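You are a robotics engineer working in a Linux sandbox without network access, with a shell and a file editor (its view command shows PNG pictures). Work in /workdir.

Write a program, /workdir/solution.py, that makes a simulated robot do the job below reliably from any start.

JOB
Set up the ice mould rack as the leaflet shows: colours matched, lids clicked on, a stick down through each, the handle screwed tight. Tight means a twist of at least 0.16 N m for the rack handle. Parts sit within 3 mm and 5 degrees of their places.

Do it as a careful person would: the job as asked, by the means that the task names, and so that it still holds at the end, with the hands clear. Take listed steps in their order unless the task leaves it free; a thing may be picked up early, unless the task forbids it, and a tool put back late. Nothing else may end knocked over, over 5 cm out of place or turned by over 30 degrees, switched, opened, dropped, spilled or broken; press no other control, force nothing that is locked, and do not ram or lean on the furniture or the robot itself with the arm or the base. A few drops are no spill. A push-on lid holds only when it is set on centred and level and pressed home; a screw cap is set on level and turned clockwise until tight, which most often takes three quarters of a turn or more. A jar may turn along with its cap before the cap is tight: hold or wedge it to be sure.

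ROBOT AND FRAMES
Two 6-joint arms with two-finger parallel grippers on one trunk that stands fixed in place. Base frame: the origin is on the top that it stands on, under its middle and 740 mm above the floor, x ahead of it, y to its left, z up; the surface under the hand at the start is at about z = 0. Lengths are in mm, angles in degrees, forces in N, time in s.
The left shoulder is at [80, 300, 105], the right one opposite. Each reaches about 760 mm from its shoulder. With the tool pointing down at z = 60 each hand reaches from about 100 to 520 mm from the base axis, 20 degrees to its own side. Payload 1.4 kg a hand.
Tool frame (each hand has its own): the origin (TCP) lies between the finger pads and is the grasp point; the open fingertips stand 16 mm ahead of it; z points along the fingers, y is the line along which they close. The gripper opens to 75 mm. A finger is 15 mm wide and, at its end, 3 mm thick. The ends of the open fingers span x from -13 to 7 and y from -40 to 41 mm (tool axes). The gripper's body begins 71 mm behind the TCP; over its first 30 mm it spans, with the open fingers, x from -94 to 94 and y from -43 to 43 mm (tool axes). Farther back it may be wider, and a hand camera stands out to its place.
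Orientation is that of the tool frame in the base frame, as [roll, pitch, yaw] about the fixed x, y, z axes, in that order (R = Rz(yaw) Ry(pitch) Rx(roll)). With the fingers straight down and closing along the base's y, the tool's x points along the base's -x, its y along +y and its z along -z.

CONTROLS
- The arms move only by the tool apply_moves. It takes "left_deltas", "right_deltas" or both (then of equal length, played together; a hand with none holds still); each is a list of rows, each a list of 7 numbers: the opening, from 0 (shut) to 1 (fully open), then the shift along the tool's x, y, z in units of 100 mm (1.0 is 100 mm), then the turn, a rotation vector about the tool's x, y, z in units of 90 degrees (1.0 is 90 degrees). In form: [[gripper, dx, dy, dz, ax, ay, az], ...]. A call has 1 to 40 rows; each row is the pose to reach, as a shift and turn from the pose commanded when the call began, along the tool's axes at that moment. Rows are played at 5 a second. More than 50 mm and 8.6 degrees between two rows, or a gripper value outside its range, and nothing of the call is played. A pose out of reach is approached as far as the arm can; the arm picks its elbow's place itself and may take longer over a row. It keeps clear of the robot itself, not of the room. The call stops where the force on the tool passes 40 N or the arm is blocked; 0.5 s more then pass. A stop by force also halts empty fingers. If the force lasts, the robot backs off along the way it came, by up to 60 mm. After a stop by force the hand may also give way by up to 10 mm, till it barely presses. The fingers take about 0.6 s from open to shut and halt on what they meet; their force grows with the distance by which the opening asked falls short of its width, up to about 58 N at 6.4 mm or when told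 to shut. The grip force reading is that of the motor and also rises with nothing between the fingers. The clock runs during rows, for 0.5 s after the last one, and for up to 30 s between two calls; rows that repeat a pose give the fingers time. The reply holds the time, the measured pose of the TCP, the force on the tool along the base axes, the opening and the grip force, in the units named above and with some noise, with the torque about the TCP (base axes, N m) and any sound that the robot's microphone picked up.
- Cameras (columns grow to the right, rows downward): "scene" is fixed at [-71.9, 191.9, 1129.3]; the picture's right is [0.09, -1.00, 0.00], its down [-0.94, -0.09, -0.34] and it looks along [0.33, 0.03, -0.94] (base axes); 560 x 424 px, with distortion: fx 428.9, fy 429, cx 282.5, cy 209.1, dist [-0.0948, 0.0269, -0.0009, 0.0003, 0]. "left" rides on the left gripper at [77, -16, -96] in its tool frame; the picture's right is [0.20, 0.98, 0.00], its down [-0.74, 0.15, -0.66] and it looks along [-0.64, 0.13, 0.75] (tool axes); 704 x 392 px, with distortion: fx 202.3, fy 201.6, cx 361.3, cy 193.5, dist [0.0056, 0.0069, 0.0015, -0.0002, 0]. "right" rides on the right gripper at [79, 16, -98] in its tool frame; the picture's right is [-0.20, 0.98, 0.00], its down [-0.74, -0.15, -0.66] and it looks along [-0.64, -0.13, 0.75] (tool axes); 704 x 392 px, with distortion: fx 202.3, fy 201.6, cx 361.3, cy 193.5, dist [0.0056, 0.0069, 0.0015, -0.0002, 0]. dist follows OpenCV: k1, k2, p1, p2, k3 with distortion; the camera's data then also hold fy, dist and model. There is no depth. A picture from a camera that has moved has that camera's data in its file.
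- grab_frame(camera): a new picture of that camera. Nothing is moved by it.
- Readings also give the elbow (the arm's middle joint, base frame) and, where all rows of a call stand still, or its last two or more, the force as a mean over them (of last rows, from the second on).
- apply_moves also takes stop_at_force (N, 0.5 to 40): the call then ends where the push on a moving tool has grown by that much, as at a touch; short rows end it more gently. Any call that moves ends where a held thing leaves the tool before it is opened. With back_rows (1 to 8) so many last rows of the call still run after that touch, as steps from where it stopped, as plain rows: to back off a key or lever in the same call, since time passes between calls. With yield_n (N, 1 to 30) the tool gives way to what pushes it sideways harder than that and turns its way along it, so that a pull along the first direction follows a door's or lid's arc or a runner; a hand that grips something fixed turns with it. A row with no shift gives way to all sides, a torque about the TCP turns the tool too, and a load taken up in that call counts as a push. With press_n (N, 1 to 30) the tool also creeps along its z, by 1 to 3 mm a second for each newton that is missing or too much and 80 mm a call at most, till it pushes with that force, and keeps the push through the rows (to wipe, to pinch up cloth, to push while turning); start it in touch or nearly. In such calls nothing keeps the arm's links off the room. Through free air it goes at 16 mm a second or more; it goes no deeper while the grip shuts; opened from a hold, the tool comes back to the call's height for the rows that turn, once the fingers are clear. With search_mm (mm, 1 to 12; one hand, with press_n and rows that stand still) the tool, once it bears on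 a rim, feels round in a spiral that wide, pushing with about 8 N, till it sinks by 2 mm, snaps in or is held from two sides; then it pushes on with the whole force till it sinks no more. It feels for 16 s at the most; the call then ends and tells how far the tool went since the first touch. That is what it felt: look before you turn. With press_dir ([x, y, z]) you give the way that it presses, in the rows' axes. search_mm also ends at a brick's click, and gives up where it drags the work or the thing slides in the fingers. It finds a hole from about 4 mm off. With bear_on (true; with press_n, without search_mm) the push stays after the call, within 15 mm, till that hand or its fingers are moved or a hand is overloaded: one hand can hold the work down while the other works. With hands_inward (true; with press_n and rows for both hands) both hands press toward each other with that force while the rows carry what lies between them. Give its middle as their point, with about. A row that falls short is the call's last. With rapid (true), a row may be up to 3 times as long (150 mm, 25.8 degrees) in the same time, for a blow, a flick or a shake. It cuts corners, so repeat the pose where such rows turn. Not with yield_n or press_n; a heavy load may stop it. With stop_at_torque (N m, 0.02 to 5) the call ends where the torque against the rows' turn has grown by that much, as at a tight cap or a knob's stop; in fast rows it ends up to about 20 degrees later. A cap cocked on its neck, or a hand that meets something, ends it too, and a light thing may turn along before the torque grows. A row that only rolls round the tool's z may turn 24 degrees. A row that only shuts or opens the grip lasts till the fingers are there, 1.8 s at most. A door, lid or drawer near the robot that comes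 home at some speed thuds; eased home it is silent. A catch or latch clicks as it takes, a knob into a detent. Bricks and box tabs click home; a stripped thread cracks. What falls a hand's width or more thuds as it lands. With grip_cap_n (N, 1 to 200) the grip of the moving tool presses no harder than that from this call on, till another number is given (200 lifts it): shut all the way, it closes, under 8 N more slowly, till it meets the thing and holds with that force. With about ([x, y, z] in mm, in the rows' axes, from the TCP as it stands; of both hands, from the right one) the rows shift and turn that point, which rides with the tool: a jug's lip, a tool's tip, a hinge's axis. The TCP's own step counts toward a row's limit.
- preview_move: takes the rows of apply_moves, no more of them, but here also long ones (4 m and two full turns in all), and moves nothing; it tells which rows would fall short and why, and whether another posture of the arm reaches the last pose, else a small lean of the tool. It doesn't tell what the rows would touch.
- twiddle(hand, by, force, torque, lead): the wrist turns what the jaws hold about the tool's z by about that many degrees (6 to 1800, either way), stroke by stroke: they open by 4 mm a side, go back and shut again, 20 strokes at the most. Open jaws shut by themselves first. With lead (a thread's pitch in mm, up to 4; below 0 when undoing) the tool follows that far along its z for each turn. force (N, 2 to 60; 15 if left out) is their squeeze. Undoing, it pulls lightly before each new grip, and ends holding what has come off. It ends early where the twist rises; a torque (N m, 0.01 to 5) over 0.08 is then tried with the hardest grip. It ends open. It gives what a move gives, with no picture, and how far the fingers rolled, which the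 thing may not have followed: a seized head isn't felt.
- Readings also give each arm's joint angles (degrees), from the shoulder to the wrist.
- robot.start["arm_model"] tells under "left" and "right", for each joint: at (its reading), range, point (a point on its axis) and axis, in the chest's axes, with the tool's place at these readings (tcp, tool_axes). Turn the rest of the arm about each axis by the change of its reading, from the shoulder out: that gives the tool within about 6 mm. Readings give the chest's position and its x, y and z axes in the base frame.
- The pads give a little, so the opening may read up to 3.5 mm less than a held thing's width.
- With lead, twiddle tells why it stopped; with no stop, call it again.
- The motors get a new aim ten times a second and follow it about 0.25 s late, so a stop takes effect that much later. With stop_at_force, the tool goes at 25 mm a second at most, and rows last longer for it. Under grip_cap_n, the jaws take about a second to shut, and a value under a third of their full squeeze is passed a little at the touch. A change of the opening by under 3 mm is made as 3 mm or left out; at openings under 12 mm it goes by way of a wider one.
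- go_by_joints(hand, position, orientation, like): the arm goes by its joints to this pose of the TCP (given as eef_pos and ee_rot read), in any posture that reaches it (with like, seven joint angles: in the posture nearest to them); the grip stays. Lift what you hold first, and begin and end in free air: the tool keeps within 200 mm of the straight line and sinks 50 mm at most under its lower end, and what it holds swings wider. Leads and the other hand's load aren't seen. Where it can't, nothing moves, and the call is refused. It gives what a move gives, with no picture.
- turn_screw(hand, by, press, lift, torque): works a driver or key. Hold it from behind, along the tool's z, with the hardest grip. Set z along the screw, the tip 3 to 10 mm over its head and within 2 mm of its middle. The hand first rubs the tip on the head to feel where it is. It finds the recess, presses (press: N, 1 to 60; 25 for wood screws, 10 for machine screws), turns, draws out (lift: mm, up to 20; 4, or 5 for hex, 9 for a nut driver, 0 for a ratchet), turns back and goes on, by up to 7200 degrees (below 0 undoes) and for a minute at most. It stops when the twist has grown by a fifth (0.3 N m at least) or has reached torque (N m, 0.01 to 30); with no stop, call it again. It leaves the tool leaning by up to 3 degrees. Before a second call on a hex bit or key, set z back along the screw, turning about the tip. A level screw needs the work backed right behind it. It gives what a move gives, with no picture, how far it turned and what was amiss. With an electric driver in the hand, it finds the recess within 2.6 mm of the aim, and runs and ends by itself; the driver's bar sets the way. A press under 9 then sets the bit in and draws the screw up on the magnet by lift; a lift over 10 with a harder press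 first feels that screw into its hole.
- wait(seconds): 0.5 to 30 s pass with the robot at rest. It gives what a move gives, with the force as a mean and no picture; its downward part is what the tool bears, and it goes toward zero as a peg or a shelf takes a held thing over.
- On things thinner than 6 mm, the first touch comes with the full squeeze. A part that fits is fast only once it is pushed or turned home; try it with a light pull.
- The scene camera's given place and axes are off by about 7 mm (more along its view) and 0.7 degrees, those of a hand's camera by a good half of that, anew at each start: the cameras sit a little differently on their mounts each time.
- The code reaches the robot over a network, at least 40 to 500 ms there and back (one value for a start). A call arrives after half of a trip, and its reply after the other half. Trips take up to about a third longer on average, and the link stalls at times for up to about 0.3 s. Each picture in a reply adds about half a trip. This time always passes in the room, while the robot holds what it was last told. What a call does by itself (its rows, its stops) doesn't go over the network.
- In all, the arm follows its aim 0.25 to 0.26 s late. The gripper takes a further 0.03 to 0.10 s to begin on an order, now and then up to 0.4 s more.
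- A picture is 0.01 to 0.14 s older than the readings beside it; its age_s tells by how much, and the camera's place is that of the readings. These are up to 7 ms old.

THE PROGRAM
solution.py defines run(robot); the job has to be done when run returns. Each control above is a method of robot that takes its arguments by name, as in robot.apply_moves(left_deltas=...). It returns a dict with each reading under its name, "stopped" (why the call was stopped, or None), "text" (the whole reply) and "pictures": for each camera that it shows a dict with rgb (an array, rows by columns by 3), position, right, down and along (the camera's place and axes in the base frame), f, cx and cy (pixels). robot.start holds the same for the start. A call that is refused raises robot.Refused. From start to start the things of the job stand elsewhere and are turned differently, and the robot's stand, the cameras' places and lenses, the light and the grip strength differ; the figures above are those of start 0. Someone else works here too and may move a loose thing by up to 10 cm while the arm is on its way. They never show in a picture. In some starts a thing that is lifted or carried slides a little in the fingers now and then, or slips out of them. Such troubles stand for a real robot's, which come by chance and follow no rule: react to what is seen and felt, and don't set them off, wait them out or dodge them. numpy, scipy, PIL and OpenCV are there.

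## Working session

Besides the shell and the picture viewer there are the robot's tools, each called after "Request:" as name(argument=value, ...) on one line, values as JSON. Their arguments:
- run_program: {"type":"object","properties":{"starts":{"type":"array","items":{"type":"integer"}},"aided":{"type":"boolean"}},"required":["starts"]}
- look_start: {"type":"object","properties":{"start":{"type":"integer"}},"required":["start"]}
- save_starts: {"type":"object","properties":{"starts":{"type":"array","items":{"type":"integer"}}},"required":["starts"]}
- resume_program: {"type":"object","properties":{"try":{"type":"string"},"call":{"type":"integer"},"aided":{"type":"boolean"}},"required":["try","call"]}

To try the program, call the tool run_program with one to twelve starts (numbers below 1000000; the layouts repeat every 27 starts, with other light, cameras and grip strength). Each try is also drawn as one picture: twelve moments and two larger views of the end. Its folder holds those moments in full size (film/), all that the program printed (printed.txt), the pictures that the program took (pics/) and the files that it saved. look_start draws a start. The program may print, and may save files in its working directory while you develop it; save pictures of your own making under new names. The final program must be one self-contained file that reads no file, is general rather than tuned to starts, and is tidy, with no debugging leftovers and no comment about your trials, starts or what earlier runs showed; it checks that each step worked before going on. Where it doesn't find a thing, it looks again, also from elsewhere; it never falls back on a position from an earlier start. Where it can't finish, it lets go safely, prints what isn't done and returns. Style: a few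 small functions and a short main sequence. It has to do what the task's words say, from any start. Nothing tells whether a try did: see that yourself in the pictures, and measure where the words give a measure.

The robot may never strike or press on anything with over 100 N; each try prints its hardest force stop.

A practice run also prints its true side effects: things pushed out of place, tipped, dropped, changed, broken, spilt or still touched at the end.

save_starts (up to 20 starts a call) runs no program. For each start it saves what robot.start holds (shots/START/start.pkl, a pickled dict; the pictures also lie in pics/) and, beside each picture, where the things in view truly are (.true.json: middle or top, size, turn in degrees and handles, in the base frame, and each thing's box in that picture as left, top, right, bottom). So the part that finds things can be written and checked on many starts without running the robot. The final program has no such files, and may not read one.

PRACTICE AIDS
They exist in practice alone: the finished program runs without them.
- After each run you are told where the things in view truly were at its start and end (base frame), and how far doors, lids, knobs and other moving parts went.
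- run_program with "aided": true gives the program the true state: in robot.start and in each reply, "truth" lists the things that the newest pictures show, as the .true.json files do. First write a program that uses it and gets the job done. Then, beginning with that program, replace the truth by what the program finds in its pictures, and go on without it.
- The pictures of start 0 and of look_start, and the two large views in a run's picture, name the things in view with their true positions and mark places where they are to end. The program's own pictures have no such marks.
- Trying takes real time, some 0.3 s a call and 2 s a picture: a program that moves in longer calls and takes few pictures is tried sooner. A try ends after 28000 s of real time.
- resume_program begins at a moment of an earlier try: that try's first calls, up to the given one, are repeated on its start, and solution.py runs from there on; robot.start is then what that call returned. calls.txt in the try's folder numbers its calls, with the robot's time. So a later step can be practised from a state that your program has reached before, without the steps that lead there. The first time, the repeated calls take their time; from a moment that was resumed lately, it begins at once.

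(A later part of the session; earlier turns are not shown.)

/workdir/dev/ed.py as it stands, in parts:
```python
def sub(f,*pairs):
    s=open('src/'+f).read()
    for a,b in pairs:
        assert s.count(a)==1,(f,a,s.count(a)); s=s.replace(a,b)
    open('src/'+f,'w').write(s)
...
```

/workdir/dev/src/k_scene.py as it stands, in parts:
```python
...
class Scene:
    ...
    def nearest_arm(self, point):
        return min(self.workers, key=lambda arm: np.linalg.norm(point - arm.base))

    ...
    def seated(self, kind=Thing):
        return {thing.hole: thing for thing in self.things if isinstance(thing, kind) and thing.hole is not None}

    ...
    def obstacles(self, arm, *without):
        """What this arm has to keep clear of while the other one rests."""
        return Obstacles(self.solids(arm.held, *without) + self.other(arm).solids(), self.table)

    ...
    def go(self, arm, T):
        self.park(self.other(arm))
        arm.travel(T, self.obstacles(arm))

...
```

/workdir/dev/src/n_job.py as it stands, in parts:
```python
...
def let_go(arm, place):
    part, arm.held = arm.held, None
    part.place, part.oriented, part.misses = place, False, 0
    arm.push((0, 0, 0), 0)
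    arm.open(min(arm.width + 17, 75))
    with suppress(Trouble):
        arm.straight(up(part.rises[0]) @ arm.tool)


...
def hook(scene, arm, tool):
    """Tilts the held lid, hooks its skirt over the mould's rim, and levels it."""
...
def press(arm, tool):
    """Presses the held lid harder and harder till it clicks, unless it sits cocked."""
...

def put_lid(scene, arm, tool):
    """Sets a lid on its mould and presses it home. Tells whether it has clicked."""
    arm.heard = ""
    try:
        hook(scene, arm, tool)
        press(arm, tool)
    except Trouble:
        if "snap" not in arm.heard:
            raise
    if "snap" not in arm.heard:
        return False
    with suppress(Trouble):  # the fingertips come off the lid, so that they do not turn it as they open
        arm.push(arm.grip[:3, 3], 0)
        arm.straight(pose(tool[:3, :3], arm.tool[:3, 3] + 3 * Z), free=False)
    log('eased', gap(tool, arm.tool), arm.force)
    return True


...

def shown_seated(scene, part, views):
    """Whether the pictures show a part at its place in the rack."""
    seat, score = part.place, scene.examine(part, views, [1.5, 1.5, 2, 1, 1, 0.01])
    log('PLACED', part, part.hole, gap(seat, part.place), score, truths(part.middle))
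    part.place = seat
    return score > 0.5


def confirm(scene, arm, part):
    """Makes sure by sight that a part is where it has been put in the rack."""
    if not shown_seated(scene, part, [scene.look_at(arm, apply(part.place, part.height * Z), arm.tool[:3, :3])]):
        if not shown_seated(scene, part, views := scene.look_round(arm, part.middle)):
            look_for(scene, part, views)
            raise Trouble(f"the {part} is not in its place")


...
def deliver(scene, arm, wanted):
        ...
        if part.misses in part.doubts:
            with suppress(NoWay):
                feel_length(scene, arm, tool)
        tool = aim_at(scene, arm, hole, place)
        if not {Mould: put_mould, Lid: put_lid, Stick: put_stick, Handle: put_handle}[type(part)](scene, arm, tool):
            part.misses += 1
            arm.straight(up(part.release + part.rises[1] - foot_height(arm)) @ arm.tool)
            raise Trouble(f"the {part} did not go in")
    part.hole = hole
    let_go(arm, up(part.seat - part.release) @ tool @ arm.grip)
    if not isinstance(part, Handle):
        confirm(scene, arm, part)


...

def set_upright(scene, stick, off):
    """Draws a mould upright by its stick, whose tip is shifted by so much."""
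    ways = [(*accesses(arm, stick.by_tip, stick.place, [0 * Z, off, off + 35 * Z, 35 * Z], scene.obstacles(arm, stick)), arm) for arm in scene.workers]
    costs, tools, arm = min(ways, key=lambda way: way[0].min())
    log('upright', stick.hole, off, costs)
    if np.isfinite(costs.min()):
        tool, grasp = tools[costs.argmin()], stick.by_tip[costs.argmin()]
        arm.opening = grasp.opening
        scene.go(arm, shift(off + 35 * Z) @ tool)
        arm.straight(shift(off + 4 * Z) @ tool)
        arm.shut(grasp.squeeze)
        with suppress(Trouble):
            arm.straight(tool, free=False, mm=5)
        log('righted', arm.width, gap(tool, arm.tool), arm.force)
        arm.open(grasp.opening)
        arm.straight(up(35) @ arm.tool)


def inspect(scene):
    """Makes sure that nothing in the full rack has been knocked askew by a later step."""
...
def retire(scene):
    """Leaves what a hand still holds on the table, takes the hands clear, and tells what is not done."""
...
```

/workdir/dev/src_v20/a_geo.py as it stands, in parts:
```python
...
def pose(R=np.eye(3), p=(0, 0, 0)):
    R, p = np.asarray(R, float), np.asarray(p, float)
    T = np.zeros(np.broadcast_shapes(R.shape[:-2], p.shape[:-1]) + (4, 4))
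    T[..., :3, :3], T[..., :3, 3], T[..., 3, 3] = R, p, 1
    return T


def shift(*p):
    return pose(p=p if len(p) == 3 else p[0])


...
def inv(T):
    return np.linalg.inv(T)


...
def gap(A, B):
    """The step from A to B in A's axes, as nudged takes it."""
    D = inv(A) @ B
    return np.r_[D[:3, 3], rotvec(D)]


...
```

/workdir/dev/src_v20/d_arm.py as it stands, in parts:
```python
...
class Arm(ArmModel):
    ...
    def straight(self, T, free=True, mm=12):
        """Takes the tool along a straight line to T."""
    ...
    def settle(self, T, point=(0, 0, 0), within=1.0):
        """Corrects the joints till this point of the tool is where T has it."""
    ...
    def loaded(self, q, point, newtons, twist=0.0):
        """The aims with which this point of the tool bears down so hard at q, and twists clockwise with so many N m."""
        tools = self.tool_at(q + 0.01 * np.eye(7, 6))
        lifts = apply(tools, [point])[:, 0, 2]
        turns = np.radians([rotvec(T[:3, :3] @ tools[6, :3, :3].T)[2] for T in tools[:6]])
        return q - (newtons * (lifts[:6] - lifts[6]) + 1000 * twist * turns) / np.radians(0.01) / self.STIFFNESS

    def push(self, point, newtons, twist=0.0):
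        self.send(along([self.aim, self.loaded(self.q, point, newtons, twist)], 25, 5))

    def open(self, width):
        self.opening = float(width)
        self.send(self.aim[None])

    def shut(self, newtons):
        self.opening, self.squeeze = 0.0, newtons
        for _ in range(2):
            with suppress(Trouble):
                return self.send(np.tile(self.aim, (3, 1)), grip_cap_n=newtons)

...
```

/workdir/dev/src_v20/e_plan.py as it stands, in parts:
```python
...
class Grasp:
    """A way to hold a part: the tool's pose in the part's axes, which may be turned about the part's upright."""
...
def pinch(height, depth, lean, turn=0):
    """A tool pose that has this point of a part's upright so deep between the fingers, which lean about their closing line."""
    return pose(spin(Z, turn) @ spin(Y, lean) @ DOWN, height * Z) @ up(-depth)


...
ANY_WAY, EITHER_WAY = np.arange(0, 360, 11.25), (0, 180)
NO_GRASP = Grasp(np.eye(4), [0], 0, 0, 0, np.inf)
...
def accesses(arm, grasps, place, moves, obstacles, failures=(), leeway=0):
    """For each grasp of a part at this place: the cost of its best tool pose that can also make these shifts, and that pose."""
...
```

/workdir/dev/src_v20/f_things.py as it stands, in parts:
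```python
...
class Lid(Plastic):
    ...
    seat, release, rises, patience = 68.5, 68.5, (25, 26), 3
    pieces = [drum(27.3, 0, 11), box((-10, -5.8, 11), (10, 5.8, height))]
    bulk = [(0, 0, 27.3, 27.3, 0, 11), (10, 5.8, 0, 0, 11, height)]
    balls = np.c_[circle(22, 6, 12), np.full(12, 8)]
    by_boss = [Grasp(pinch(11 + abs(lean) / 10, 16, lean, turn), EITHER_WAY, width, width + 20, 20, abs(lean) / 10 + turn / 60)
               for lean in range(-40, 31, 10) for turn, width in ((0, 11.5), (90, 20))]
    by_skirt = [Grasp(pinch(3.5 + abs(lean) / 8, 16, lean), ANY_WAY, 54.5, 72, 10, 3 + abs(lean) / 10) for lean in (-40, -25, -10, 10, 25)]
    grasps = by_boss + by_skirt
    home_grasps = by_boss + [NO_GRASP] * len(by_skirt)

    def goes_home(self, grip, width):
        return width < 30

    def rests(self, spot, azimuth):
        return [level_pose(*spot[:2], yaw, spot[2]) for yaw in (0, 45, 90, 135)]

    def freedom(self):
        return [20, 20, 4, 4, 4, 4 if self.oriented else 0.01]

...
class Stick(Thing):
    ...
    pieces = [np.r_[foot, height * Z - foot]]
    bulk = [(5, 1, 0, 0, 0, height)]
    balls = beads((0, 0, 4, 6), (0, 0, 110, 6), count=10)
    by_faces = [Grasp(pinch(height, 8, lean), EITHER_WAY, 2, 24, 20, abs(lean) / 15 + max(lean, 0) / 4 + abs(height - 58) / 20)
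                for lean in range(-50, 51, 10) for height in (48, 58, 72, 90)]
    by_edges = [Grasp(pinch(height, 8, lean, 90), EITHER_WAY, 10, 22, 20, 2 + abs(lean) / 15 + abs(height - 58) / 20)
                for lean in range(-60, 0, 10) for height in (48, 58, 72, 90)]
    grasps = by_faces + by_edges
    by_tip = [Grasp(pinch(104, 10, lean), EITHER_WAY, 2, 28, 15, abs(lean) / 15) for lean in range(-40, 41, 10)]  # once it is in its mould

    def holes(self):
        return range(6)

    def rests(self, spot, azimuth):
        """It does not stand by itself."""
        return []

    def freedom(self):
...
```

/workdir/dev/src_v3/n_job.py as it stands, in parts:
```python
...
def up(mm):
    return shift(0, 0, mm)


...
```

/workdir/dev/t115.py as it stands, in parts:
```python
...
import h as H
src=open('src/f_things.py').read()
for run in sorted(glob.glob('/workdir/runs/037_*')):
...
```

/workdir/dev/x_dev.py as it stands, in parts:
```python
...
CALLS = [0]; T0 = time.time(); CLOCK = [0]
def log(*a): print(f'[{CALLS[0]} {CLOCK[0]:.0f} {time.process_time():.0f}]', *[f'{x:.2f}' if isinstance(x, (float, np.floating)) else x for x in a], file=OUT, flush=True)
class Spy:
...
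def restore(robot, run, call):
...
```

```bash
cd /workdir/dev; cat src/e_plan.py src/m_ways.py; grep -h "shut" ../runs/05[135]_*/out.txt | awk '$6=="11.50"||$6=="20"{print $6, int($5+0.5)}' | sort | uniq -c
```

```text
# ---------------------------------------------------------------- choosing grips

class Grasp:
    """A way to hold a part: the tool's pose in the part's axes, which may be turned about the part's upright."""

    def __init__(self, tool, turns, width, opening, squeeze, cost=0.0):
        self.turns, self.width, self.opening, self.squeeze, self.cost = turns, width, opening, squeeze, cost
        self.tools = pose(spin(Z, np.array(turns))) @ tool


def pinch(height, depth, lean, turn=0):
    """A tool pose that has this point of a part's upright so deep between the fingers, which lean about their closing line."""
    return pose(spin(Z, turn) @ spin(Y, lean) @ DOWN, height * Z) @ up(-depth)


def lean_of(grip):
    return np.degrees(np.arctan2(grip[0, 2], -grip[2, 2]))


ANY_WAY, EITHER_WAY = np.arange(0, 360, 11.25), (0, 180)
NO_GRASP = Grasp(np.eye(4), [0], 0, 0, 0, np.inf)
FINGERTIPS = [Grasp(pinch(0, 16, lean), ANY_WAY, 0, 0, 10, abs(lean) / 20) for lean in range(-60, 61, 10)]  # for pushing


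def shunning(tools, failures):
    """The cost of trying tool poses that are like those that have failed."""
    unlike = np.linalg.norm((tools[:, None] - np.reshape(failures, (-1, 4, 4)))[..., :3, :] * (1, 1, 1, 0.02), axis=(2, 3))
    return np.where((unlike < 0.3).sum(1) < 2, 2 * (unlike < 0.6).sum(1), np.inf)


def accesses(arm, grasps, place, moves, obstacles, failures=(), leeway=0):
    """For each grasp of a part at this place: the cost of its best tool pose that can also make these shifts, and that pose."""
    which = np.concatenate([[n] * len(grasp.tools) for n, grasp in enumerate(grasps)])
    tools = place @ np.concatenate([grasp.tools for grasp in grasps])
    q = arm.joints_for(pose(p=moves)[:, None] @ tools)
    spare, room = np.minimum(slack(q), q[..., 2] - (0 if leeway else 38)).min(0) + min(leeway, 1.5), np.full(len(tools), -1.0)
    for opening in {grasp.opening for grasp in grasps}:
        some = (spare > 2) & np.array([grasps[n].opening == opening for n in which])
        if some.any():
            room[some] = arm.room(q[:, some], obstacles, opening).min(0) + leeway
    q = q[0]
    cost = 4 * ramp(room, 12, 1.5) ** 2 + 2 * ramp(spare, 8, 2) + ramp(q[:, 2], 60, 30) + abs(q[:, 4:]).sum(1) / 200 + shunning(tools, failures)
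    cost[room < 1.5] = np.inf
    best = [np.flatnonzero(which == n)[cost[which == n].argmin()] for n in range(len(grasps))]
    return cost[best] + [grasp.cost / 2 for grasp in grasps], tools[best]


def viewpoints(arm, point, R, obstacles, distance, part=None):
    """Free tool poses, the best first, that are turned about like R and have a point well in the camera's view, and a part there unhidden."""
    azimuth = heading(point - arm.base)
    roll = np.clip(wrap(heading(R[:, 1]) - azimuth - 90), -105, 105)
    turns = np.array([spin(spin(Z, azimuth) @ Y, -lean) @ R for lean in (0, 10, 20)]
                     + [leaning(azimuth, tilt, one) for one in (roll, roll / 2, 0, 80, -80) for tilt in (0, 10, 20, 30, 40, 50)])
    tools = np.concatenate([pose(turns, point - turns @ (0.15 * ahead, 0, ahead)) for ahead in (distance, 0.75 * distance, 1.5 * distance)])
    q = arm.joints_for(tools)
    room = arm.room(q, obstacles, max(arm.opening, arm.width), arm.carried)
    cost = 8 * ramp(room, 16, 0) + 3 * ramp(tools[:, 2, 3], 100, 60) + 8 * (slack(q) < 3) + np.add.outer(range(3), np.arange(len(turns)) / 20).ravel()
    tools, cost = tools[cost < 8], cost[cost < 8]
    if part is not None:
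        corners = apply(part.place, part.pieces[0][::5])
        cost += [6 * part.others.hide(corners, eye).mean() for eye in (tools @ arm.mount())[:, :3, 3]]
    return tools[np.argsort(cost)]


# ---------------------------------------------------------------- what to take next, and where to put it

STOP = 5.0  # the cost of setting a part down on its way


def pull(scene, part):
    """The shift that draws a lying handle out from under the rack's top plate; none for other parts."""
    if not isinstance(part, Handle) or part.tilt < 45:
        return np.zeros(3)
    shifts = np.outer(range(0, 120, 5), unit(part.place[:3, 2] * (1, 1, 0)))
    room = Obstacles(scene.rack.solids()).clearance(moved_balls(pose(p=shifts + 20 * Z) @ part.place, part.balls))
    return shifts[np.argmax(room > 4)] * (room[0] < -6)


def reach(scene, arm, part, place, rise, grasps=None):
    """For each grasp of a part at this place, its cost and its best tool pose."""
    moves = np.outer((0, 0.5, 1), rise * Z)
    if place is part.place and (out := pull(scene, part)).any():
        moves = np.r_[moves, moves + out]
    under = [mould for mould in scene.seated(Mould).values() if isinstance(part, Lid) and np.linalg.norm((mould.place - place)[:2, 3]) < 10]
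    leeway = 1.5 if arm.held else scene.daring  # a part that is in the hand has to go somewhere
    return accesses(arm, grasps or part.grasps, place, moves, scene.obstacles(arm, part, *under), part.failures, leeway)


def grasp_costs(scene, part, places):
    """The costs of each grasp by each arm for a part at each of these places."""
    return np.array([[reach(scene, arm, part, place, part.rises[0])[0] for arm in scene.workers] for place in places])


def pushes(scene, part):
    """The shifts along the table that nothing hinders, and that take a part to where it can be gripped."""
    around = Obstacles(scene.solids(part) + [solid for arm in scene.arms for solid in arm.solids()[3:5]], scene.table)
    for way in circle(1, n=12):
        places = pose(p=np.outer(range(0, 91, 15), way)) @ part.place
        balls = moved_balls(places, part.balls)
        rooms, boards = around.apart(balls), scene.table.board[scene.table.cells(balls)].any(1)
        free = np.cumprod((rooms >= min(rooms[0] - 1, 3)) & (boards <= boards[0]))
        yield from (15 * n * way for n in (3, 6) if free[n] and np.isfinite(grasp_costs(scene, part, [places[n]])).any())


def plan_shove(scene, part):
    """The arm, the tool's pose behind a part, and the shift with which the shut fingers best push it free; or None."""
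    corners, ways = apply(part.place, np.vstack(part.pieces)), []
    for push in pushes(scene, part):
        after, moved = copy(scene), copy(part)
        moved.place, after.things = shift(push) @ part.place, [moved if thing is part else thing for thing in scene.things]
        behind = np.r_[part.middle[:2], min(part.middle[2] - 3, corners[:, 2].min() + 15)] - unit(push) * (((part.middle - corners) @ unit(push)).max() + 10)
        moves = [0 * Z, 45 * Z, push / 2, push, push + 20 * Z, push + 45 * Z]
        for arm in scene.workers:
            costs, tools = accesses(arm, FINGERTIPS, shift(behind), moves, after.obstacles(arm), part.failures)
            if np.isfinite(costs.min()):
                ways.append((costs.min() - np.linalg.norm(push) / 45, arm, tools[costs.argmin()], push))
    return min(ways, key=lambda way: way[0])[1:] if ways else None


def homes(scene, part, holes):
    return [scene.rack.seat_for(hole, part.release) for hole in holes]


def home_costs(scene, part, holes):
    return np.array([[reach(scene, arm, part, place, part.rises[1], part.home_grasps)[0] for arm in scene.workers] for place in homes(scene, part, holes)])


def ill_placed(scene, part):
    """Whether a part has to be moved before its turn: it lies under the rack's top, or can be got at now but not beside the full rack."""
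    if pull(scene, part).any():
        return True
    if part.score <= SURE or type(part) is scene.due() or Obstacles(scene.rack.solids()).distance(part.middle, 140) >= 140:
        return False
    return all(np.isfinite(grasp_costs(one, part, [part.place])).any() == (one is scene) for one in (scene.when_due(part), scene))


def free_spots(scene, part, radius):
    """Bare spots within reach, but none at the boards' far ends, where one has the holder and the other a peg."""
    spots = scene.table.spots(Obstacles(scene.solids(part) + [solid for arm in scene.arms for solid in arm.solids()[3:5]]), radius)
    spots = [spot for spot in spots if not spot[2] or spot[0] < scene.holder.middle[0] - 52]
    return [spot for spot in spots if 190 < np.linalg.norm((spot - scene.nearest_arm(spot).base)[:2]) < 480]


def stops(scene, part):
    """Places on the table where a part can be set down for another grip, and the cost of getting it home from each."""
    scene = scene.when_due(part)
    places = [place for spot in free_spots(scene, part, 42)[:16] for place in part.rests(spot, heading(spot - scene.nearest_arm(spot).base))]
    around = Obstacles(scene.solids(part), scene.table)
    places = [place for place in places if around.apart(moved_balls(place, part.balls)) > 10
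              and scene.table.flat(apply(place, np.outer(np.linspace(-10, part.height + 10, 9), Z)))]
    if not places:
        return [], np.zeros((0, len(scene.workers), len(part.grasps))), np.zeros(0)
    costs = grasp_costs(scene, part, places)
    home = onward = home_costs(scene, part, scene.free_holes(part)).min(0)
    for _ in range(2):
        rest = STOP + (costs + onward).min((1, 2))
        onward = np.minimum(home, (costs + rest[:, None, None]).min(0))
    return places, costs, rest


def choose(scene, parts):
    """The part to take next, with the arm, the grasp and the hole for it. Holes that will be hard to get at later come first."""
    holes, kind = sorted({hole for part in parts for hole in scene.free_holes(part)}), type(parts[0])
    seats = [kind(scene.rack.seat_for(hole, kind.seat)) for hole in holes]
    later = copy(scene)
    later.things = [thing for thing in scene.things if thing not in parts] + seats
    take, take_later = (np.array([grasp_costs(one, part, [part.place])[0] for part in parts]) for one in (scene, later))
    home, home_later = (np.array([home_costs(one, seat, [hole])[0] for seat, hole in zip(seats, holes)]) for one in (scene, later))
    loss = np.minimum(home_later, home + 6).clip(0, 99) - home.clip(0, 99)
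    unfit = np.array([[0 if hole in part.holes() else np.inf for hole in holes] for part in parts])[..., None, None]
    ways = []
    for n, m in zip(*linear_sum_assignment(np.minimum((take_later[:, None] + home + loss / 2 + unfit).min((2, 3)), 30))):
        total = take[n] + home[m] + unfit[n, m]
        arm, grasp = np.unravel_index(total.argmin(), total.shape)
        if np.isfinite(total.min()) and kind is scene.due():
            wait = take[n, arm, grasp] - take_later[n, arm, grasp] - loss[m, arm, grasp] - 0.2 * home[m, arm, grasp]
            ways.append((wait + 0.3 * take[n, arm, grasp] - 2 * parts[n].checked, n, arm, grasp, holes[m]))
    for n in np.argsort(take.min((1, 2))):
        if not ways:
            _, costs, rest = stops(scene, parts[n])
            total = take[n] + (costs + rest[:, None, None]).min(0, initial=np.inf)
            ways += [(0, n, *np.unravel_index(total.argmin(), total.shape), None)] * int(np.isfinite(total.min()))
    if not ways:
        return None
    _, n, arm, grasp, hole = min(ways)
    return parts[n], scene.workers[arm], parts[n].grasps[grasp], hole


def destination(scene, arm, wanted, home=True):
    """Where the held part is to go: a hole, the wanted one if it can, or None for the table; and the tool's pose there."""
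    def ways_to(place, rise, more, hole):
        return [(cost + more, hole, tool) for cost, tool in zip(*reach(scene, arm, part, place, rise, grasps)) if np.isfinite(cost)]
    part, tool = arm.held, inv(arm.grip)
    holes = scene.free_holes(part) if home and type(part) is scene.due() and part.goes_home(arm.grip, arm.width) else []
    grasps = [Grasp(pose(spin(tool[:3, 1], tilt)) @ tool, part.grasps[0].turns, arm.width, arm.width + 16, arm.squeeze, 5 * abs(tilt)) for tilt in part.tilts]
    ways = [way for hole, place in zip(holes, homes(scene, part, holes)) for way in ways_to(place, part.rises[1], 3 * (hole != wanted), hole)]
    if part.misses >= part.patience or not ways:
        places, _, rest = stops(scene, part)
        ways += [way for place, more in zip(places, rest) for way in ways_to(place, part.rises[0], min(more, 99) - 50, None)]
    if not ways:
        raise Trouble(f"the {part} cannot be put anywhere with this grip")
    return min(ways, key=lambda way: way[0])[1:]
     68 11.50 11
    134 11.50 12
      4 20 18
     31 20 19
```

```bash
cd /workdir/dev; cat > /tmp/e.py <<'EOF'
from ed import sub
sub('n_job.py',
 ('''    arm.heard = ""
    try:
        hook(scene, arm, tool)
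        press(arm, tool)
    except Trouble:
        if "snap" not in arm.heard:
            raise
    if "snap" not in arm.heard:
        return False
    with suppress(Trouble):  # the fingertips come off the lid, so that they do not turn it as they open
        arm.push(arm.grip[:3, 3], 0)
        arm.straight(pose(tool[:3, :3], arm.tool[:3, 3] + 3 * Z), free=False)
    log('eased', gap(tool, arm.tool), arm.force)
    return True
''','''    arm.heard = ""
    try:
        hook(scene, arm, tool)
        press(arm, tool)
    except Trouble:
        ease(arm, tool)
        if "snap" not in arm.heard:
            raise
    else:
        ease(arm, tool)
    return "snap" in arm.heard
'''),
 ('''def put_lid(scene, arm, tool):
''','''def ease(arm, tool):
    """Takes the push off the held lid, which may yet click, and the fingertips too, so that they do not turn it as they open."""
    with suppress(Trouble):
        arm.push(arm.grip[:3, 3], 0)
        arm.straight(pose(tool[:3, :3], arm.tool[:3, 3] + 3 * Z), free=False)
    log('eased', gap(tool, arm.tool), arm.force, arm.heard)


def put_lid(scene, arm, tool):
'''),
 ('''def set_upright(scene, stick, off):
    """Draws a mould upright by its stick, whose tip is shifted by so much."""
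    ways = [(*accesses(arm, stick.by_tip, stick.place, [0 * Z, off, off + 35 * Z, 35 * Z], scene.obstacles(arm, stick)), arm) for arm in scene.workers]
    costs, tools, arm = min(ways, key=lambda way: way[0].min())
    log('upright', stick.hole, off, costs)
    if np.isfinite(costs.min()):
        tool, grasp = tools[costs.argmin()], stick.by_tip[costs.argmin()]
        arm.opening = grasp.opening
        scene.go(arm, shift(off + 35 * Z) @ tool)
        arm.straight(shift(off + 4 * Z) @ tool)
        arm.shut(grasp.squeeze)
        with suppress(Trouble):
            arm.straight(tool, free=False, mm=5)
        log('righted', arm.width, gap(tool, arm.tool), arm.force)
        arm.open(grasp.opening)
        arm.straight(up(35) @ arm.tool)


''',''),
 ('''            with suppress(Trouble):
                set_upright(scene, scene.seated(Stick)[hole], off)
''','''            straighten(scene, scene.nearest_arm(scene.rack.middle), scene.seated(Stick)[hole], off)
'''),
 ('''def shown_seated(scene, part, views):''','''def straighten(scene, arm, part, off):
    """Pinches a lid or a stick in the rack, which turns it in line with the fingers, and draws it to its place from so far off."""
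    stack = [thing for thing in scene.things if thing.hole == part.hole]
    costs, tools = accesses(arm, part.in_rack, part.place, [0 * Z, off, off + 30 * Z, 30 * Z], scene.obstacles(arm, *stack))
    log('straighten', part, part.hole, off, costs)
    if np.isinf(costs.min()):
        return
    tool, grasp = tools[costs.argmin()], part.in_rack[costs.argmin()]
    arm.opening = grasp.opening
    with suppress(Trouble):
        scene.go(arm, shift(off + 30 * Z) @ tool)
        arm.straight(shift(off + 2 * Z) @ tool)
        arm.settle(shift(off + 2 * Z) @ tool, within=1.5)
        arm.shut(grasp.squeeze)
        with suppress(Trouble):
            arm.straight(tool, free=False, mm=5)
        log('righted', arm.width, gap(tool, arm.tool), arm.force)
        arm.open(grasp.opening)
        arm.straight(up(30) @ arm.tool)


def shown_seated(scene, part, views):'''),
 ('''    part.hole = hole
    let_go(arm, up(part.seat - part.release) @ tool @ arm.grip)
''','''    part.hole, width = hole, arm.width
    let_go(arm, up(part.seat - part.release) @ tool @ arm.grip)
    if isinstance(part, Lid) and width > 15:  # a grip on the boss's ends does not square it
        straighten(scene, arm, part, 0 * Z)
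'''))
sub('f_things.py',
 ('''    by_tip = [Grasp(pinch(104, 10, lean), EITHER_WAY, 2, 28, 15, abs(lean) / 15) for lean in range(-40, 41, 10)]  # once it is in its mould
''','''    in_rack = [Grasp(pinch(104, 10, lean), EITHER_WAY, 2, 28, 15, abs(lean) / 15) for lean in range(-40, 41, 10)]
'''),
 ('''    home_grasps = by_boss + [NO_GRASP] * len(by_skirt)
''','''    home_grasps = by_boss + [NO_GRASP] * len(by_skirt)
    in_rack = [Grasp(pinch(14 + abs(lean) / 10, 16, lean), EITHER_WAY, 11.5, 28, 20, abs(lean) / 10) for lean in range(-40, 31, 10)]
'''))
EOF
PYTHONPATH=. python3 /tmp/e.py; cat r.sh b.sh; cat e26.py; ls ../runs/055_start293/cp*.pkl | tr '\n' ' ' | sed 's/..\/runs\/055_start293\///g'
```

```text
#!/bin/bash
# r.sh run call: build for resuming
cat > /workdir/dev/e24.py <<X
def run(robot):
    robot = Spy(robot)
    scene = restore(robot, '$1', $2)
    assemble(scene); inspect(scene); checkpoint(scene); retire(scene)
    log('ALL DONE' if scene.due() is None else 'GAVE UP')
X
cd /workdir/dev; ./b.sh e24
#!/bin/bash
cd /workdir; cat dev/src/[a-w]_*.py dev/x_dev.py dev/$1.py > solution.py; python3 -m py_compile solution.py
def put_handle(scene, arm, tool):
    part = arm.held
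    for dx, dy in [(-9,0),(-8,0),(-7,0),(-6,0),(-5,0),(-4,4),(-4,-3),(-4,3),(-4,-2),(-4,2),(-4,-1)]:
        T = shift(np.array([dx, dy]) @ unit(tool[:3, :2].T * (1, 1, 0))) @ tool
        feed(arm, T, Rack.stud_top - 1, Handle.seat - 1)
        off = (apply(arm.tool, arm.grip[:3, 3]) - (tool @ arm.grip)[:3, 3]) @ unit(tool[:3, :2].T * (1, 1, 0)).T
        log('MAP', dx, dy, foot_height(arm), off, arm.force, lean_of(arm.grip), tilt_of(arm.tool @ arm.grip))
        arm.straight(up(part.release + part.rises[1] - foot_height(arm)) @ arm.tool)
        tool = destination(scene, arm, 6)[1]
        view = scene.look_at(arm, scene.rack.seat_for(part, 6, 48)[:3, 3], tool[:3, :3], 140)
        feel_grip(scene, arm, view)
        tool = aim_at(scene, arm, 6, destination(scene, arm, 6)[1])
    raise SystemExit
def run(robot):
    robot = Spy(robot)
    scene = restore(robot, RUN, CALL)
    try: assemble(scene)
    except SystemExit: pass
RUN, CALL = '037_start155', 630
cp106.pkl cp108.pkl cp132.pkl cp134.pkl cp158.pkl cp160.pkl cp184.pkl cp186.pkl cp209.pkl cp218.pkl cp220.pkl cp245.pkl cp247.pkl cp273.pkl cp275.pkl cp300.pkl cp302.pkl cp333.pkl cp335.pkl cp360.pkl cp362.pkl cp392.pkl cp395.pkl cp405.pkl cp415.pkl cp435.pkl cp439.pkl cp467.pkl cp469.pkl cp500.pkl cp502.pkl cp534.pkl cp536.pkl cp568.pkl cp570.pkl cp603.pkl cp605.pkl cp635.pkl cp637.pkl cp668.pkl cp670.pkl cp80.pkl cp83.pkl cp898.pkl 
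```

```bash
cd /workdir/dev; cat > e27.py <<'EOF'
def run(robot):
    robot = Spy(robot)
    if '293' in os.getcwd():
        scene = restore(robot, '055_start293', 333)
        straighten(scene, scene.arms[0], scene.seated(Lid)[3], 0 * Z)
        confirm(scene, scene.arms[0], scene.seated(Lid)[3])
        retire(scene)
    else:
        scene = restore(robot, '055_start285', 318); CALLS[0] = 343
        arm = scene.arms[0]; arm.opening = 0.0; arm.heard = ''
        log('start', robot.start['text'][-300:])
        arm.grip = inv(arm.tool) @ pose(np.eye(3), arm.tool[:3, 3] - 27 * Z)
        arm.aim = arm.loaded(arm.q, arm.grip[:3, 3], 38)
        ease(arm, arm.tool)
        arm.open(40); arm.straight(up(30) @ arm.tool)
EOF
./b.sh e27
```

```text
(no output)
```

Request:
resume_program(try="055_start293", call=333)

```text
start 293: the program ran to its end; ended at 502 s after 9 calls; force stops 0; side effects: none; picture: runs/056_start293/film.png
truly, at the start (base frame, mm): ice mould rack middle [290.0, 250.0, 31.0], turned -90.0 degrees; purple ice mould middle [312.0, 519.0, 43.0], turned -89.0 degrees; lolly stick middle [395.0, 75.0, 65.0], turned -90.0 degrees; purple ice mould middle [417.0, 622.0, 43.0], turned -14.0 degrees; lolly stick middle [395.0, 39.0, 65.0], turned -90.0 degrees; orange ice mould middle [319.0, 435.0, 43.0], turned -125.0 degrees; lolly stick middle [395.0, 3.0, 65.0], turned -90.0 degrees; lolly stick middle [395.0, -33.0, 65.0], turned -90.0 degrees; green ice mould middle [445.0, 333.0, 35.0], turned 144.0 degrees; lolly stick middle [395.0, -69.0, 65.0], turned -90.0 degrees; green ice mould middle [542.0, 511.0, 35.0], turned 133.0 degrees; lolly stick middle [395.0, -105.0, 65.0], turned -90.0 degrees; purple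 mould lid middle [517.0, -50.0, 13.0], turned 81.0 degrees; purple mould lid middle [323.0, -15.0, 21.0], turned -90.0 degrees; orange mould lid middle [96.0, -131.0, 13.0], turned -82.0 degrees; orange mould lid middle [429.0, 190.0, 13.0], turned -46.0 degrees
truly, at the end (base frame, mm): ice mould rack middle [290.0, 250.0, 31.0], turned -90.0 degrees; purple ice mould middle [244.0, 327.0, 41.0], turned -123.0 degrees; lolly stick middle [395.0, 75.0, 65.0], turned -90.0 degrees; purple ice mould middle [336.0, 327.0, 41.0], turned -59.0 degrees; lolly stick middle [395.0, 39.0, 65.0], turned -90.0 degrees; orange ice mould middle [244.0, 250.0, 41.0], turned -170.0 degrees; lolly stick middle [395.0, 3.0, 65.0], turned -90.0 degrees; orange ice mould middle [337.0, 251.0, 41.0], turned -102.0 degrees; lolly stick middle [395.0, -33.0, 65.0], turned -90.0 degrees; green ice mould middle [335.0, 173.0, 41.0], turned 32.0 degrees; lolly stick middle [395.0, -69.0, 65.0], turned -90.0 degrees; green ice mould middle [243.0, 175.0, 41.0], turned 65.0 degrees; lolly stick middle [395.0, -105.0, 65.0], turned -90.0 degrees; purple mould lid middle [517.0, -50.0, 13.0], turned 81.0 degrees; purple mould lid middle [323.0, -15.0, 21.0], turned -90.0 degrees; orange mould lid middle [244.0, 250.0, 81.0], turned -90.0 degrees
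Not done: 3 x lid, 6 x stick, 1 x handle
```

Request:
resume_program(try="055_start285", call=343)

```text
start 285: the program ran to its end; ended at 534 s after 4 calls; force stops 0; side effects: none; picture: runs/057_start285/film.png
truly, at the start (base frame, mm): ice mould rack middle [290.0, 250.0, 31.0], turned -90.0 degrees; purple ice mould middle [323.0, 515.0, 43.0], turned -90.0 degrees; lolly stick middle [395.0, 75.0, 65.0], turned -90.0 degrees; purple ice mould middle [193.0, 686.0, 35.0], turned -42.0 degrees; lolly stick middle [395.0, 39.0, 65.0], turned -90.0 degrees; orange ice mould middle [396.0, 542.0, 43.0], turned -173.0 degrees; lolly stick middle [395.0, 3.0, 65.0], turned -90.0 degrees; orange ice mould middle [-3.0, 594.0, 21.0], turned 179.0 degrees; lolly stick middle [395.0, -33.0, 65.0], turned -90.0 degrees; green ice mould middle [231.0, 516.0, 43.0], turned -46.0 degrees; lolly stick middle [395.0, -69.0, 65.0], turned -90.0 degrees; green ice mould middle [56.0, 625.0, 21.0], turned 172.0 degrees; lolly stick middle [395.0, -105.0, 65.0], turned -90.0 degrees; purple mould lid middle [118.0, 46.0, 13.0], turned -1.0 degrees; purple mould lid middle [323.0, -15.0, 21.0], turned -90.0 degrees; orange mould lid middle [222.0, 63.0, 21.0], turned -16.0 degrees
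truly, at the end (base frame, mm): ice mould rack middle [290.0, 250.0, 31.0], turned -90.0 degrees; purple ice mould middle [335.0, 325.0, 41.0], turned -126.0 degrees; lolly stick middle [395.0, 75.0, 65.0], turned -90.0 degrees; purple ice mould middle [243.0, 327.0, 41.0], turned 172.0 degrees; lolly stick middle [395.0, 39.0, 65.0], turned -90.0 degrees; orange ice mould middle [336.0, 250.0, 41.0], turned 29.0 degrees; lolly stick middle [395.0, 3.0, 65.0], turned -90.0 degrees; lolly stick middle [395.0, -33.0, 65.0], turned -90.0 degrees; green ice mould middle [244.0, 173.0, 41.0], turned -138.0 degrees; lolly stick middle [395.0, -69.0, 65.0], turned -90.0 degrees; green ice mould middle [335.0, 173.0, 41.0], turned 169.0 degrees; lolly stick middle [395.0, -105.0, 65.0], turned -90.0 degrees; purple mould lid middle [323.0, -15.0, 21.0], turned -90.0 degrees; orange mould lid middle [336.0, 250.0, 81.0], turned -89.0 degrees; orange mould lid middle [244.0, 249.0, 81.0], turned -90.0 degrees; green mould lid middle [495.0, -110.0, 13.0], turned 178.0 degrees
```

```bash
cd /workdir/runs; cat 056_start293/out.txt | cut -c1-200; cat 057_start285/out.txt | cut -c1-250; cat 057_start285/moves.txt; cd ../dev; ./b.sh e0
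```

```text
[333 0 1] straighten orange lid 3 [0. 0. 0.] [4.4 2.2 1.5 0.9 0.3 0.8 1.5 2. ]
[337 494 1] righted 11.40 [-0.3 -1.2 -1.   0.1 -0.1 -0.1] [1.  0.1 0.4]
[341 497 1] PLACED orange lid 3 [ 1.1 -0.   1.1  0.4 -0.1  0. ] 0.64 
[343 0 1] start 
right_gripper_force: 0.1
right_joint angles: [-25.4, -3.7, 0.0, 84.3, 76.6, 90.0, -0.3]
right_elbow: [62.8, -301.0, 368.1]
left joints allow a turn about the tool's z of: [110.0, -130.0]
chest position: [0.0, -0.2, 105.0]
chest axes: [[1.0, 0.0, 0.0004], [0.0, 1.0, 0.0004], [-0.0004, -0.0004, 1.0]]
[344 530 1]    >> apply_moves None heard: snap
[345 531 1] eased [ 2.   1.1 -2.3 -0.3  0.5 -0.2] [ 0.3 -0.6 -1.6] heard: snap
344 l 3 [334.9 325.1  95.2] q [-3.9 14.4  0.  95.9 73.7 90.6 -6.4] F [ 0.  -0.1  0.2] w 19.5
345 l 1 [334.2 325.5  97. ] q [-4.  14.4  0.  95.5 74.2 90.5 -6.4] F [ 0.3 -0.6 -1.6] w 19.5
346 l 1 [334.8 325.5  99.4] q [-4.  14.4  0.  95.  74.7 90.5 -6.4] F [-0.4  0.  -1.1] w 39.4
347 l 3 [332.9 325.3 128.8] q [-4.  14.1  0.  88.8 81.6 90.5 -6.4] F [ 0.3 -0.7 -1.1] w 39.4
```

```bash
cd /workdir/runs; grep "TROUBLE\|LOST\|CRASH" 055_*/out.txt | grep -v start285 | sed 's/055_start//; s/\/out.txt//' | cut -c1-130; sed -n '/^\[64[3-9] /,/^\[83[0-9] /p' 055_start286/out.txt | grep -v "   fed\|truly\|rack " | cut -c1-150 | head -90
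```

```text
283:[614 1065 70] TROUBLE the stick did not go in
283:[727 1267 81] TROUBLE stopped in row 6 (left hand): the held thing left the tool; the commanded pose is now the measured one
283:[727 1267 81] LOST handle [290.2 576.5  90.7] 6.70
284:[285 482 60] TROUBLE the green mould did not go in
284:[474 788 78] TROUBLE the orange lid did not go in
284:[511 845 86] TROUBLE stopped in row 6 (right hand): the held thing left the tool; the commanded pose is now the measured one
284:[511 845 86] LOST purple lid [ 464.3 -115.4   88. ] 0.00
284:[547 903 90] TROUBLE the purple lid did not go in
284:[788 1273 118] TROUBLE stopped in row 5 (left hand): the held thing left the tool; the commanded pose is now the measured one
284:[788 1273 118] LOST handle [316.3 359.7  63. ] 4.60
286:[311 511 62] TROUBLE the orange lid is not where it was
286:[356 583 65] TROUBLE the orange lid seemed to be gone
286:[541 886 80] TROUBLE the stick has jammed in its holder
286:[669 1075 87] TROUBLE the stick did not go in
286:[698 1114 88] TROUBLE the stick did not go in
286:[714 1138 88] TROUBLE the stick did not go in
286:[728 1159 89] TROUBLE the stick did not go in
286:[775 1232 91] TROUBLE the stick did not go in
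286:[818 1294 100] TROUBLE stopped in row 16 (left hand): the held thing left the tool; the commanded pose is now the measured one
286:[818 1294 100] LOST handle [170.7 480.8 140.6] 0.00
287:[332 533 59] TROUBLE the orange lid did not go in
290:[118 216 33] TROUBLE the handle seemed to be gone
292:[623 890 65] TROUBLE the stick did not go in
293:[405 595 60] TROUBLE there is no place to look from
294:[664 1126 79] TROUBLE the way is out of reach
294:[668 1133 80] TROUBLE the way is out of reach
[645 1036 86] check stick [388.8  74.9  64.9] 1.36 0.81
[645 1036 86] choose stick [388.8  74.9  64.9] 1.36 right 2 3
[647 1041 86] hover stick [-0.7 -4.5  0.1 -0.3  0.  -0.1] 0.61
[652 1049 87] shut 1.60 2 [-1.6  0.4 -1.3  0.2  0.2 -0.1] [-1.3 -0.5  0.9]
[653 1051 87] drawn out 29.38 [ 0.6 -0.2 -1.7]
[656 1056 87] deliver stick 3 [ 64.9  35.1  65.   31.3  19.1 -15.8]
[658 1060 87] in hand [ 0.3 -0.4 -0.2  0.1  0.2 -0. ] 0.97
[658 1060 87] slot [ 2.1  1.  25.6] 0.81
[669 1075 87] TROUBLE the stick did not go in
[672 1080 87] deliver stick 3 [ 65.3  35.1  65.1  31.   19.2 -15.7]
[672 1080 87] spare [27.4 30. ]
[686 1100 88] FELT stick 3.20 [0.6 3.2 2.7]
[689 1103 88] in hand [ 1.  -0.   0.1 -0.3  0.8  0.1] 0.92
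[689 1103 88] slot [ 2.2  1.4 25.7] 1.19
[698 1114 88] TROUBLE the stick did not go in
[701 1119 88] deliver stick 3 [ 65.2  34.5  66.3  29.6  19.3 -15.6]
[703 1123 88] in hand [-0.  -0.1 -0.1 -0.1 -0.4  0. ] 1.00
[703 1123 88] slot [ 2.3  1.5 25.8] 1.42
[714 1138 88] TROUBLE the stick did not go in
[717 1143 89] deliver stick 3 [ 65.3  34.8  65.6  30.3  18.9 -15.6]
[719 1147 89] in hand [ 0.1 -0.2 -0.1 -0.2 -0.4  0.1] 0.95
[719 1147 89] slot [ 2.3  1.4 25.9] 1.45
[728 1159 89] TROUBLE the stick did not go in
[731 1164 89] deliver stick 3 [ 65.5  35.   65.   31.   18.5 -15.7]
[733 1168 89] in hand [ 0.1 -0.1 -0.  -0.1 -0.1  0. ] 1.00
[733 1168 89] slot [ 2.6  1.4 25.9] 1.56
[746 1185 90] slid 0.00
[751 1190 90] PLACED stick 3 [-0.1 -1.1 -0.   0.2 -0.   0. ] 1.00 
[751 1190 90] choose stick [391.8  39.6  65. ] 0.01 left 61 2
[754 1202 90] check stick [388.8  38.7  65. ] 0.41 0.85
[754 1202 90] choose stick [388.8  38.7  65. ] 0.41 left 61 2
[756 1206 91] hover stick [ 1.4  0.4  0.   0.2 -0.4  0.1] 0.84
[762 1215 91] shut 9.40 10 [-1.4 -1.5 -1.8 -0.  -0.2 -0.1] [ 0.3 -1.3  1.3]
[763 1217 91] drawn out 32.09 [-3.6  3.8 -2.2]
[766 1221 91] deliver stick 2 [-11.1   0.9 102.5  61.8   5.6 -12.7]
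[768 1223 91] in hand [-0.3 -0.2  0.1  0.1 -0.1  0. ] 1.00
[768 1223 91] slot [ 0.3 -0.4 25.5] 0.20
[775 1232 91] TROUBLE the stick did not go in
[778 1234 91] deliver stick 2 [-11.4   0.9 102.5  61.9   5.7 -12.7]
[778 1234 91] spare [23.2 23.7]
[787 1244 91] FELT stick -0.79 [0.6 0.8 7.1]
[790 1247 92] in hand [-1.1  0.2 -0.3 -0.2 -1.9  0. ] 1.00
[790 1247 92] slot [ 0.3 -0.6 25.5] 0.52
[803 1264 92] slid 0.00
[808 1269 92] PLACED stick 2 [ 1.7  0.3 -0.  -0.   0.2 -0. ] 1.00 
[808 1269 94] choose handle [140.  580.   21.4] 83.93 left 5 None
[810 1276 94] check handle [137.9 581.7  17.8] 84.91 0.82
[810 1276 96] choose handle [137.4 582.2  16.3] 85.32 left 5 None
[812 1279 96] hover handle [-1.3  2.2 -1.5  0.4  0.5 -0. ] 0.73
[815 1284 96] shut 30.40 31 [-1.8 -0.4 -1.8  0.1 -0.3  0.4] [-0.1  0.1  2. ]
[817 1285 98] in hand [-0.7  0.4 -1.9  0.1  0.2  0.5] 0.79
[817 1285 100] deliver handle None [ 69.9  -6.1 132.3  60.2 -11.   95.6]
[818 1294 100]    >> apply_moves stopped in row 16 (left hand): the held thing left the tool; the commanded pose is now the measured one heard: thud |
[818 1294 100] TROUBLE stopped in row 16 (left hand): the held thing left the tool; the commanded pose is now the measured one
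[818 1294 100] LOST handle [170.7 480.8 140.6] 0.00
[829 1310 101] no way
[873 1384 104] holder 0.84 [388.1 -14. ] 0.91 [390.4 -18.9] 90.32 []
[873 1384 109] swept handle [175 664  18] t89 0.72
[873 1384 109] choose handle [175.2 664.3  17.6] 89.29 left 1 6
[876 1400 109] check handle [168.9 664.1  13.9] 88.66 0.68
[876 1400 109] choose handle [169.7 664.1  15.9] 85.21 left 1 6
[878 1402 110] hover handle [-2.8 -0.3 -1.3  0.4  1.2 -0. ] 0.57
[883 1409 110] shut 30.40 31 [-0.7 -1.3 -1.4  0.2 -0.3 -0.3] [0.2 1.1 0.8]
[884 1411 110] swing -69.72 [100. 630.  -0.] 69.72 [ 80.7 -30.3 158.5 -12.8  -0.1  -1.1] 22.61
[888 1420 110] touch down handle [100. 630.  -0.] [ 6.5 -1.  -2.9 -0.   1.4 -0. ] [ 1.1 -0.1  3.6]
[890 1423 110] stands [103.5 636.9   4.4] [ 0.5 -0.7  5.2]
[891 1424 110]    swung [ 0.4 -0.5 -2.4] [ 0.1 -2.9  7. ] 30.40
[892 1425 110]    swung [ 2.1  0.5 -1.8] [-1.8 -1.8  5.3] 30.40
[893 1427 110]    swung [ 2.1  1.  -2.7] [-1.8 -1.2  4.3] 30.40
[894 1428 110]    swung [ 2.1  0.6 -3.4] [-1.2  0.8  6.6] 30.40
[895 1429 110]    swung [ 1.9  1.4 -4. ] [ 0.1 -0.5  5.7] 30.40
[896 1430 110]    swung [ 2.7  2.2 -4.6] [-0.8 -1.2  5.2] 30.40
[897 1432 110]    swung [ 2.5  2.8 -5.1] [-0.4 -0.3  4. ] 30.40
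[898 1433 110]    swung [ 2.4  3.4 -5.9] [-1.3 -1.2  5.3] 30.40
[899 1434 110]    swung [ 2.2  4.9 -6.5] [-0.1 -1.3  4.1] 30.80
[902 1437 112] found -30.00 [ 0. -0.  6.]
[902 1437 112] fitted -30.05 [0.6 0.3 3.1] [53.1  1.7 94. ]
[904 1446 113] in hand [ 0.3  0.5 -0.3  0.3 -0.2 -0.2] 0.93
[904 1446 113] deliver handle 6 [-12.8 -16.8 113.4  58.3   2.3  -3.6]
[904 1446 113] spare [30. 30.]
[915 1462 113] FELT handle -0.43 [-0.7  0.3  6.7]
[918 1466 113] in hand [ 0.3 -0.2 -0.7 -0.1  0.2  0. ] 0.82
[926 1476 113] on stud 52.80 
[926 1476 113] strokes 52 129
[933 1485 113] turn 78 0.05 -0.16 [-0.1 -1.2 -0.8] [-2.9 -2.   4.5] 30.40
[949 1509 113] turn 222 0.04 0.27 [0.  0.1 0.5] [-3.5  0.2  5.4] 30.80
[965 1534 113] turn 366 0.04 0.19 [-0.1 -0.2 -0.2] [-2.7 -1.9  6.2] 30.40
[981 1559 114] turn 510 0.03 0.49 [ 0.  -0.2  0.1] [-2.7 -1.8  7.4] 30.40
[997 1583 114] turn 654 0.02 0.69 [ 0.  -0.4  0.5] [-1.7 -1.9  7.3] 30.40
[1013 1608 114] turn 798 0.01 0.40 [0.2 0.4 0.5] [-1.6 -1.5  7.5] 30.40
```

```bash
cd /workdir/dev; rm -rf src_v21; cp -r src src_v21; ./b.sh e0
```

```text
(no output)
```

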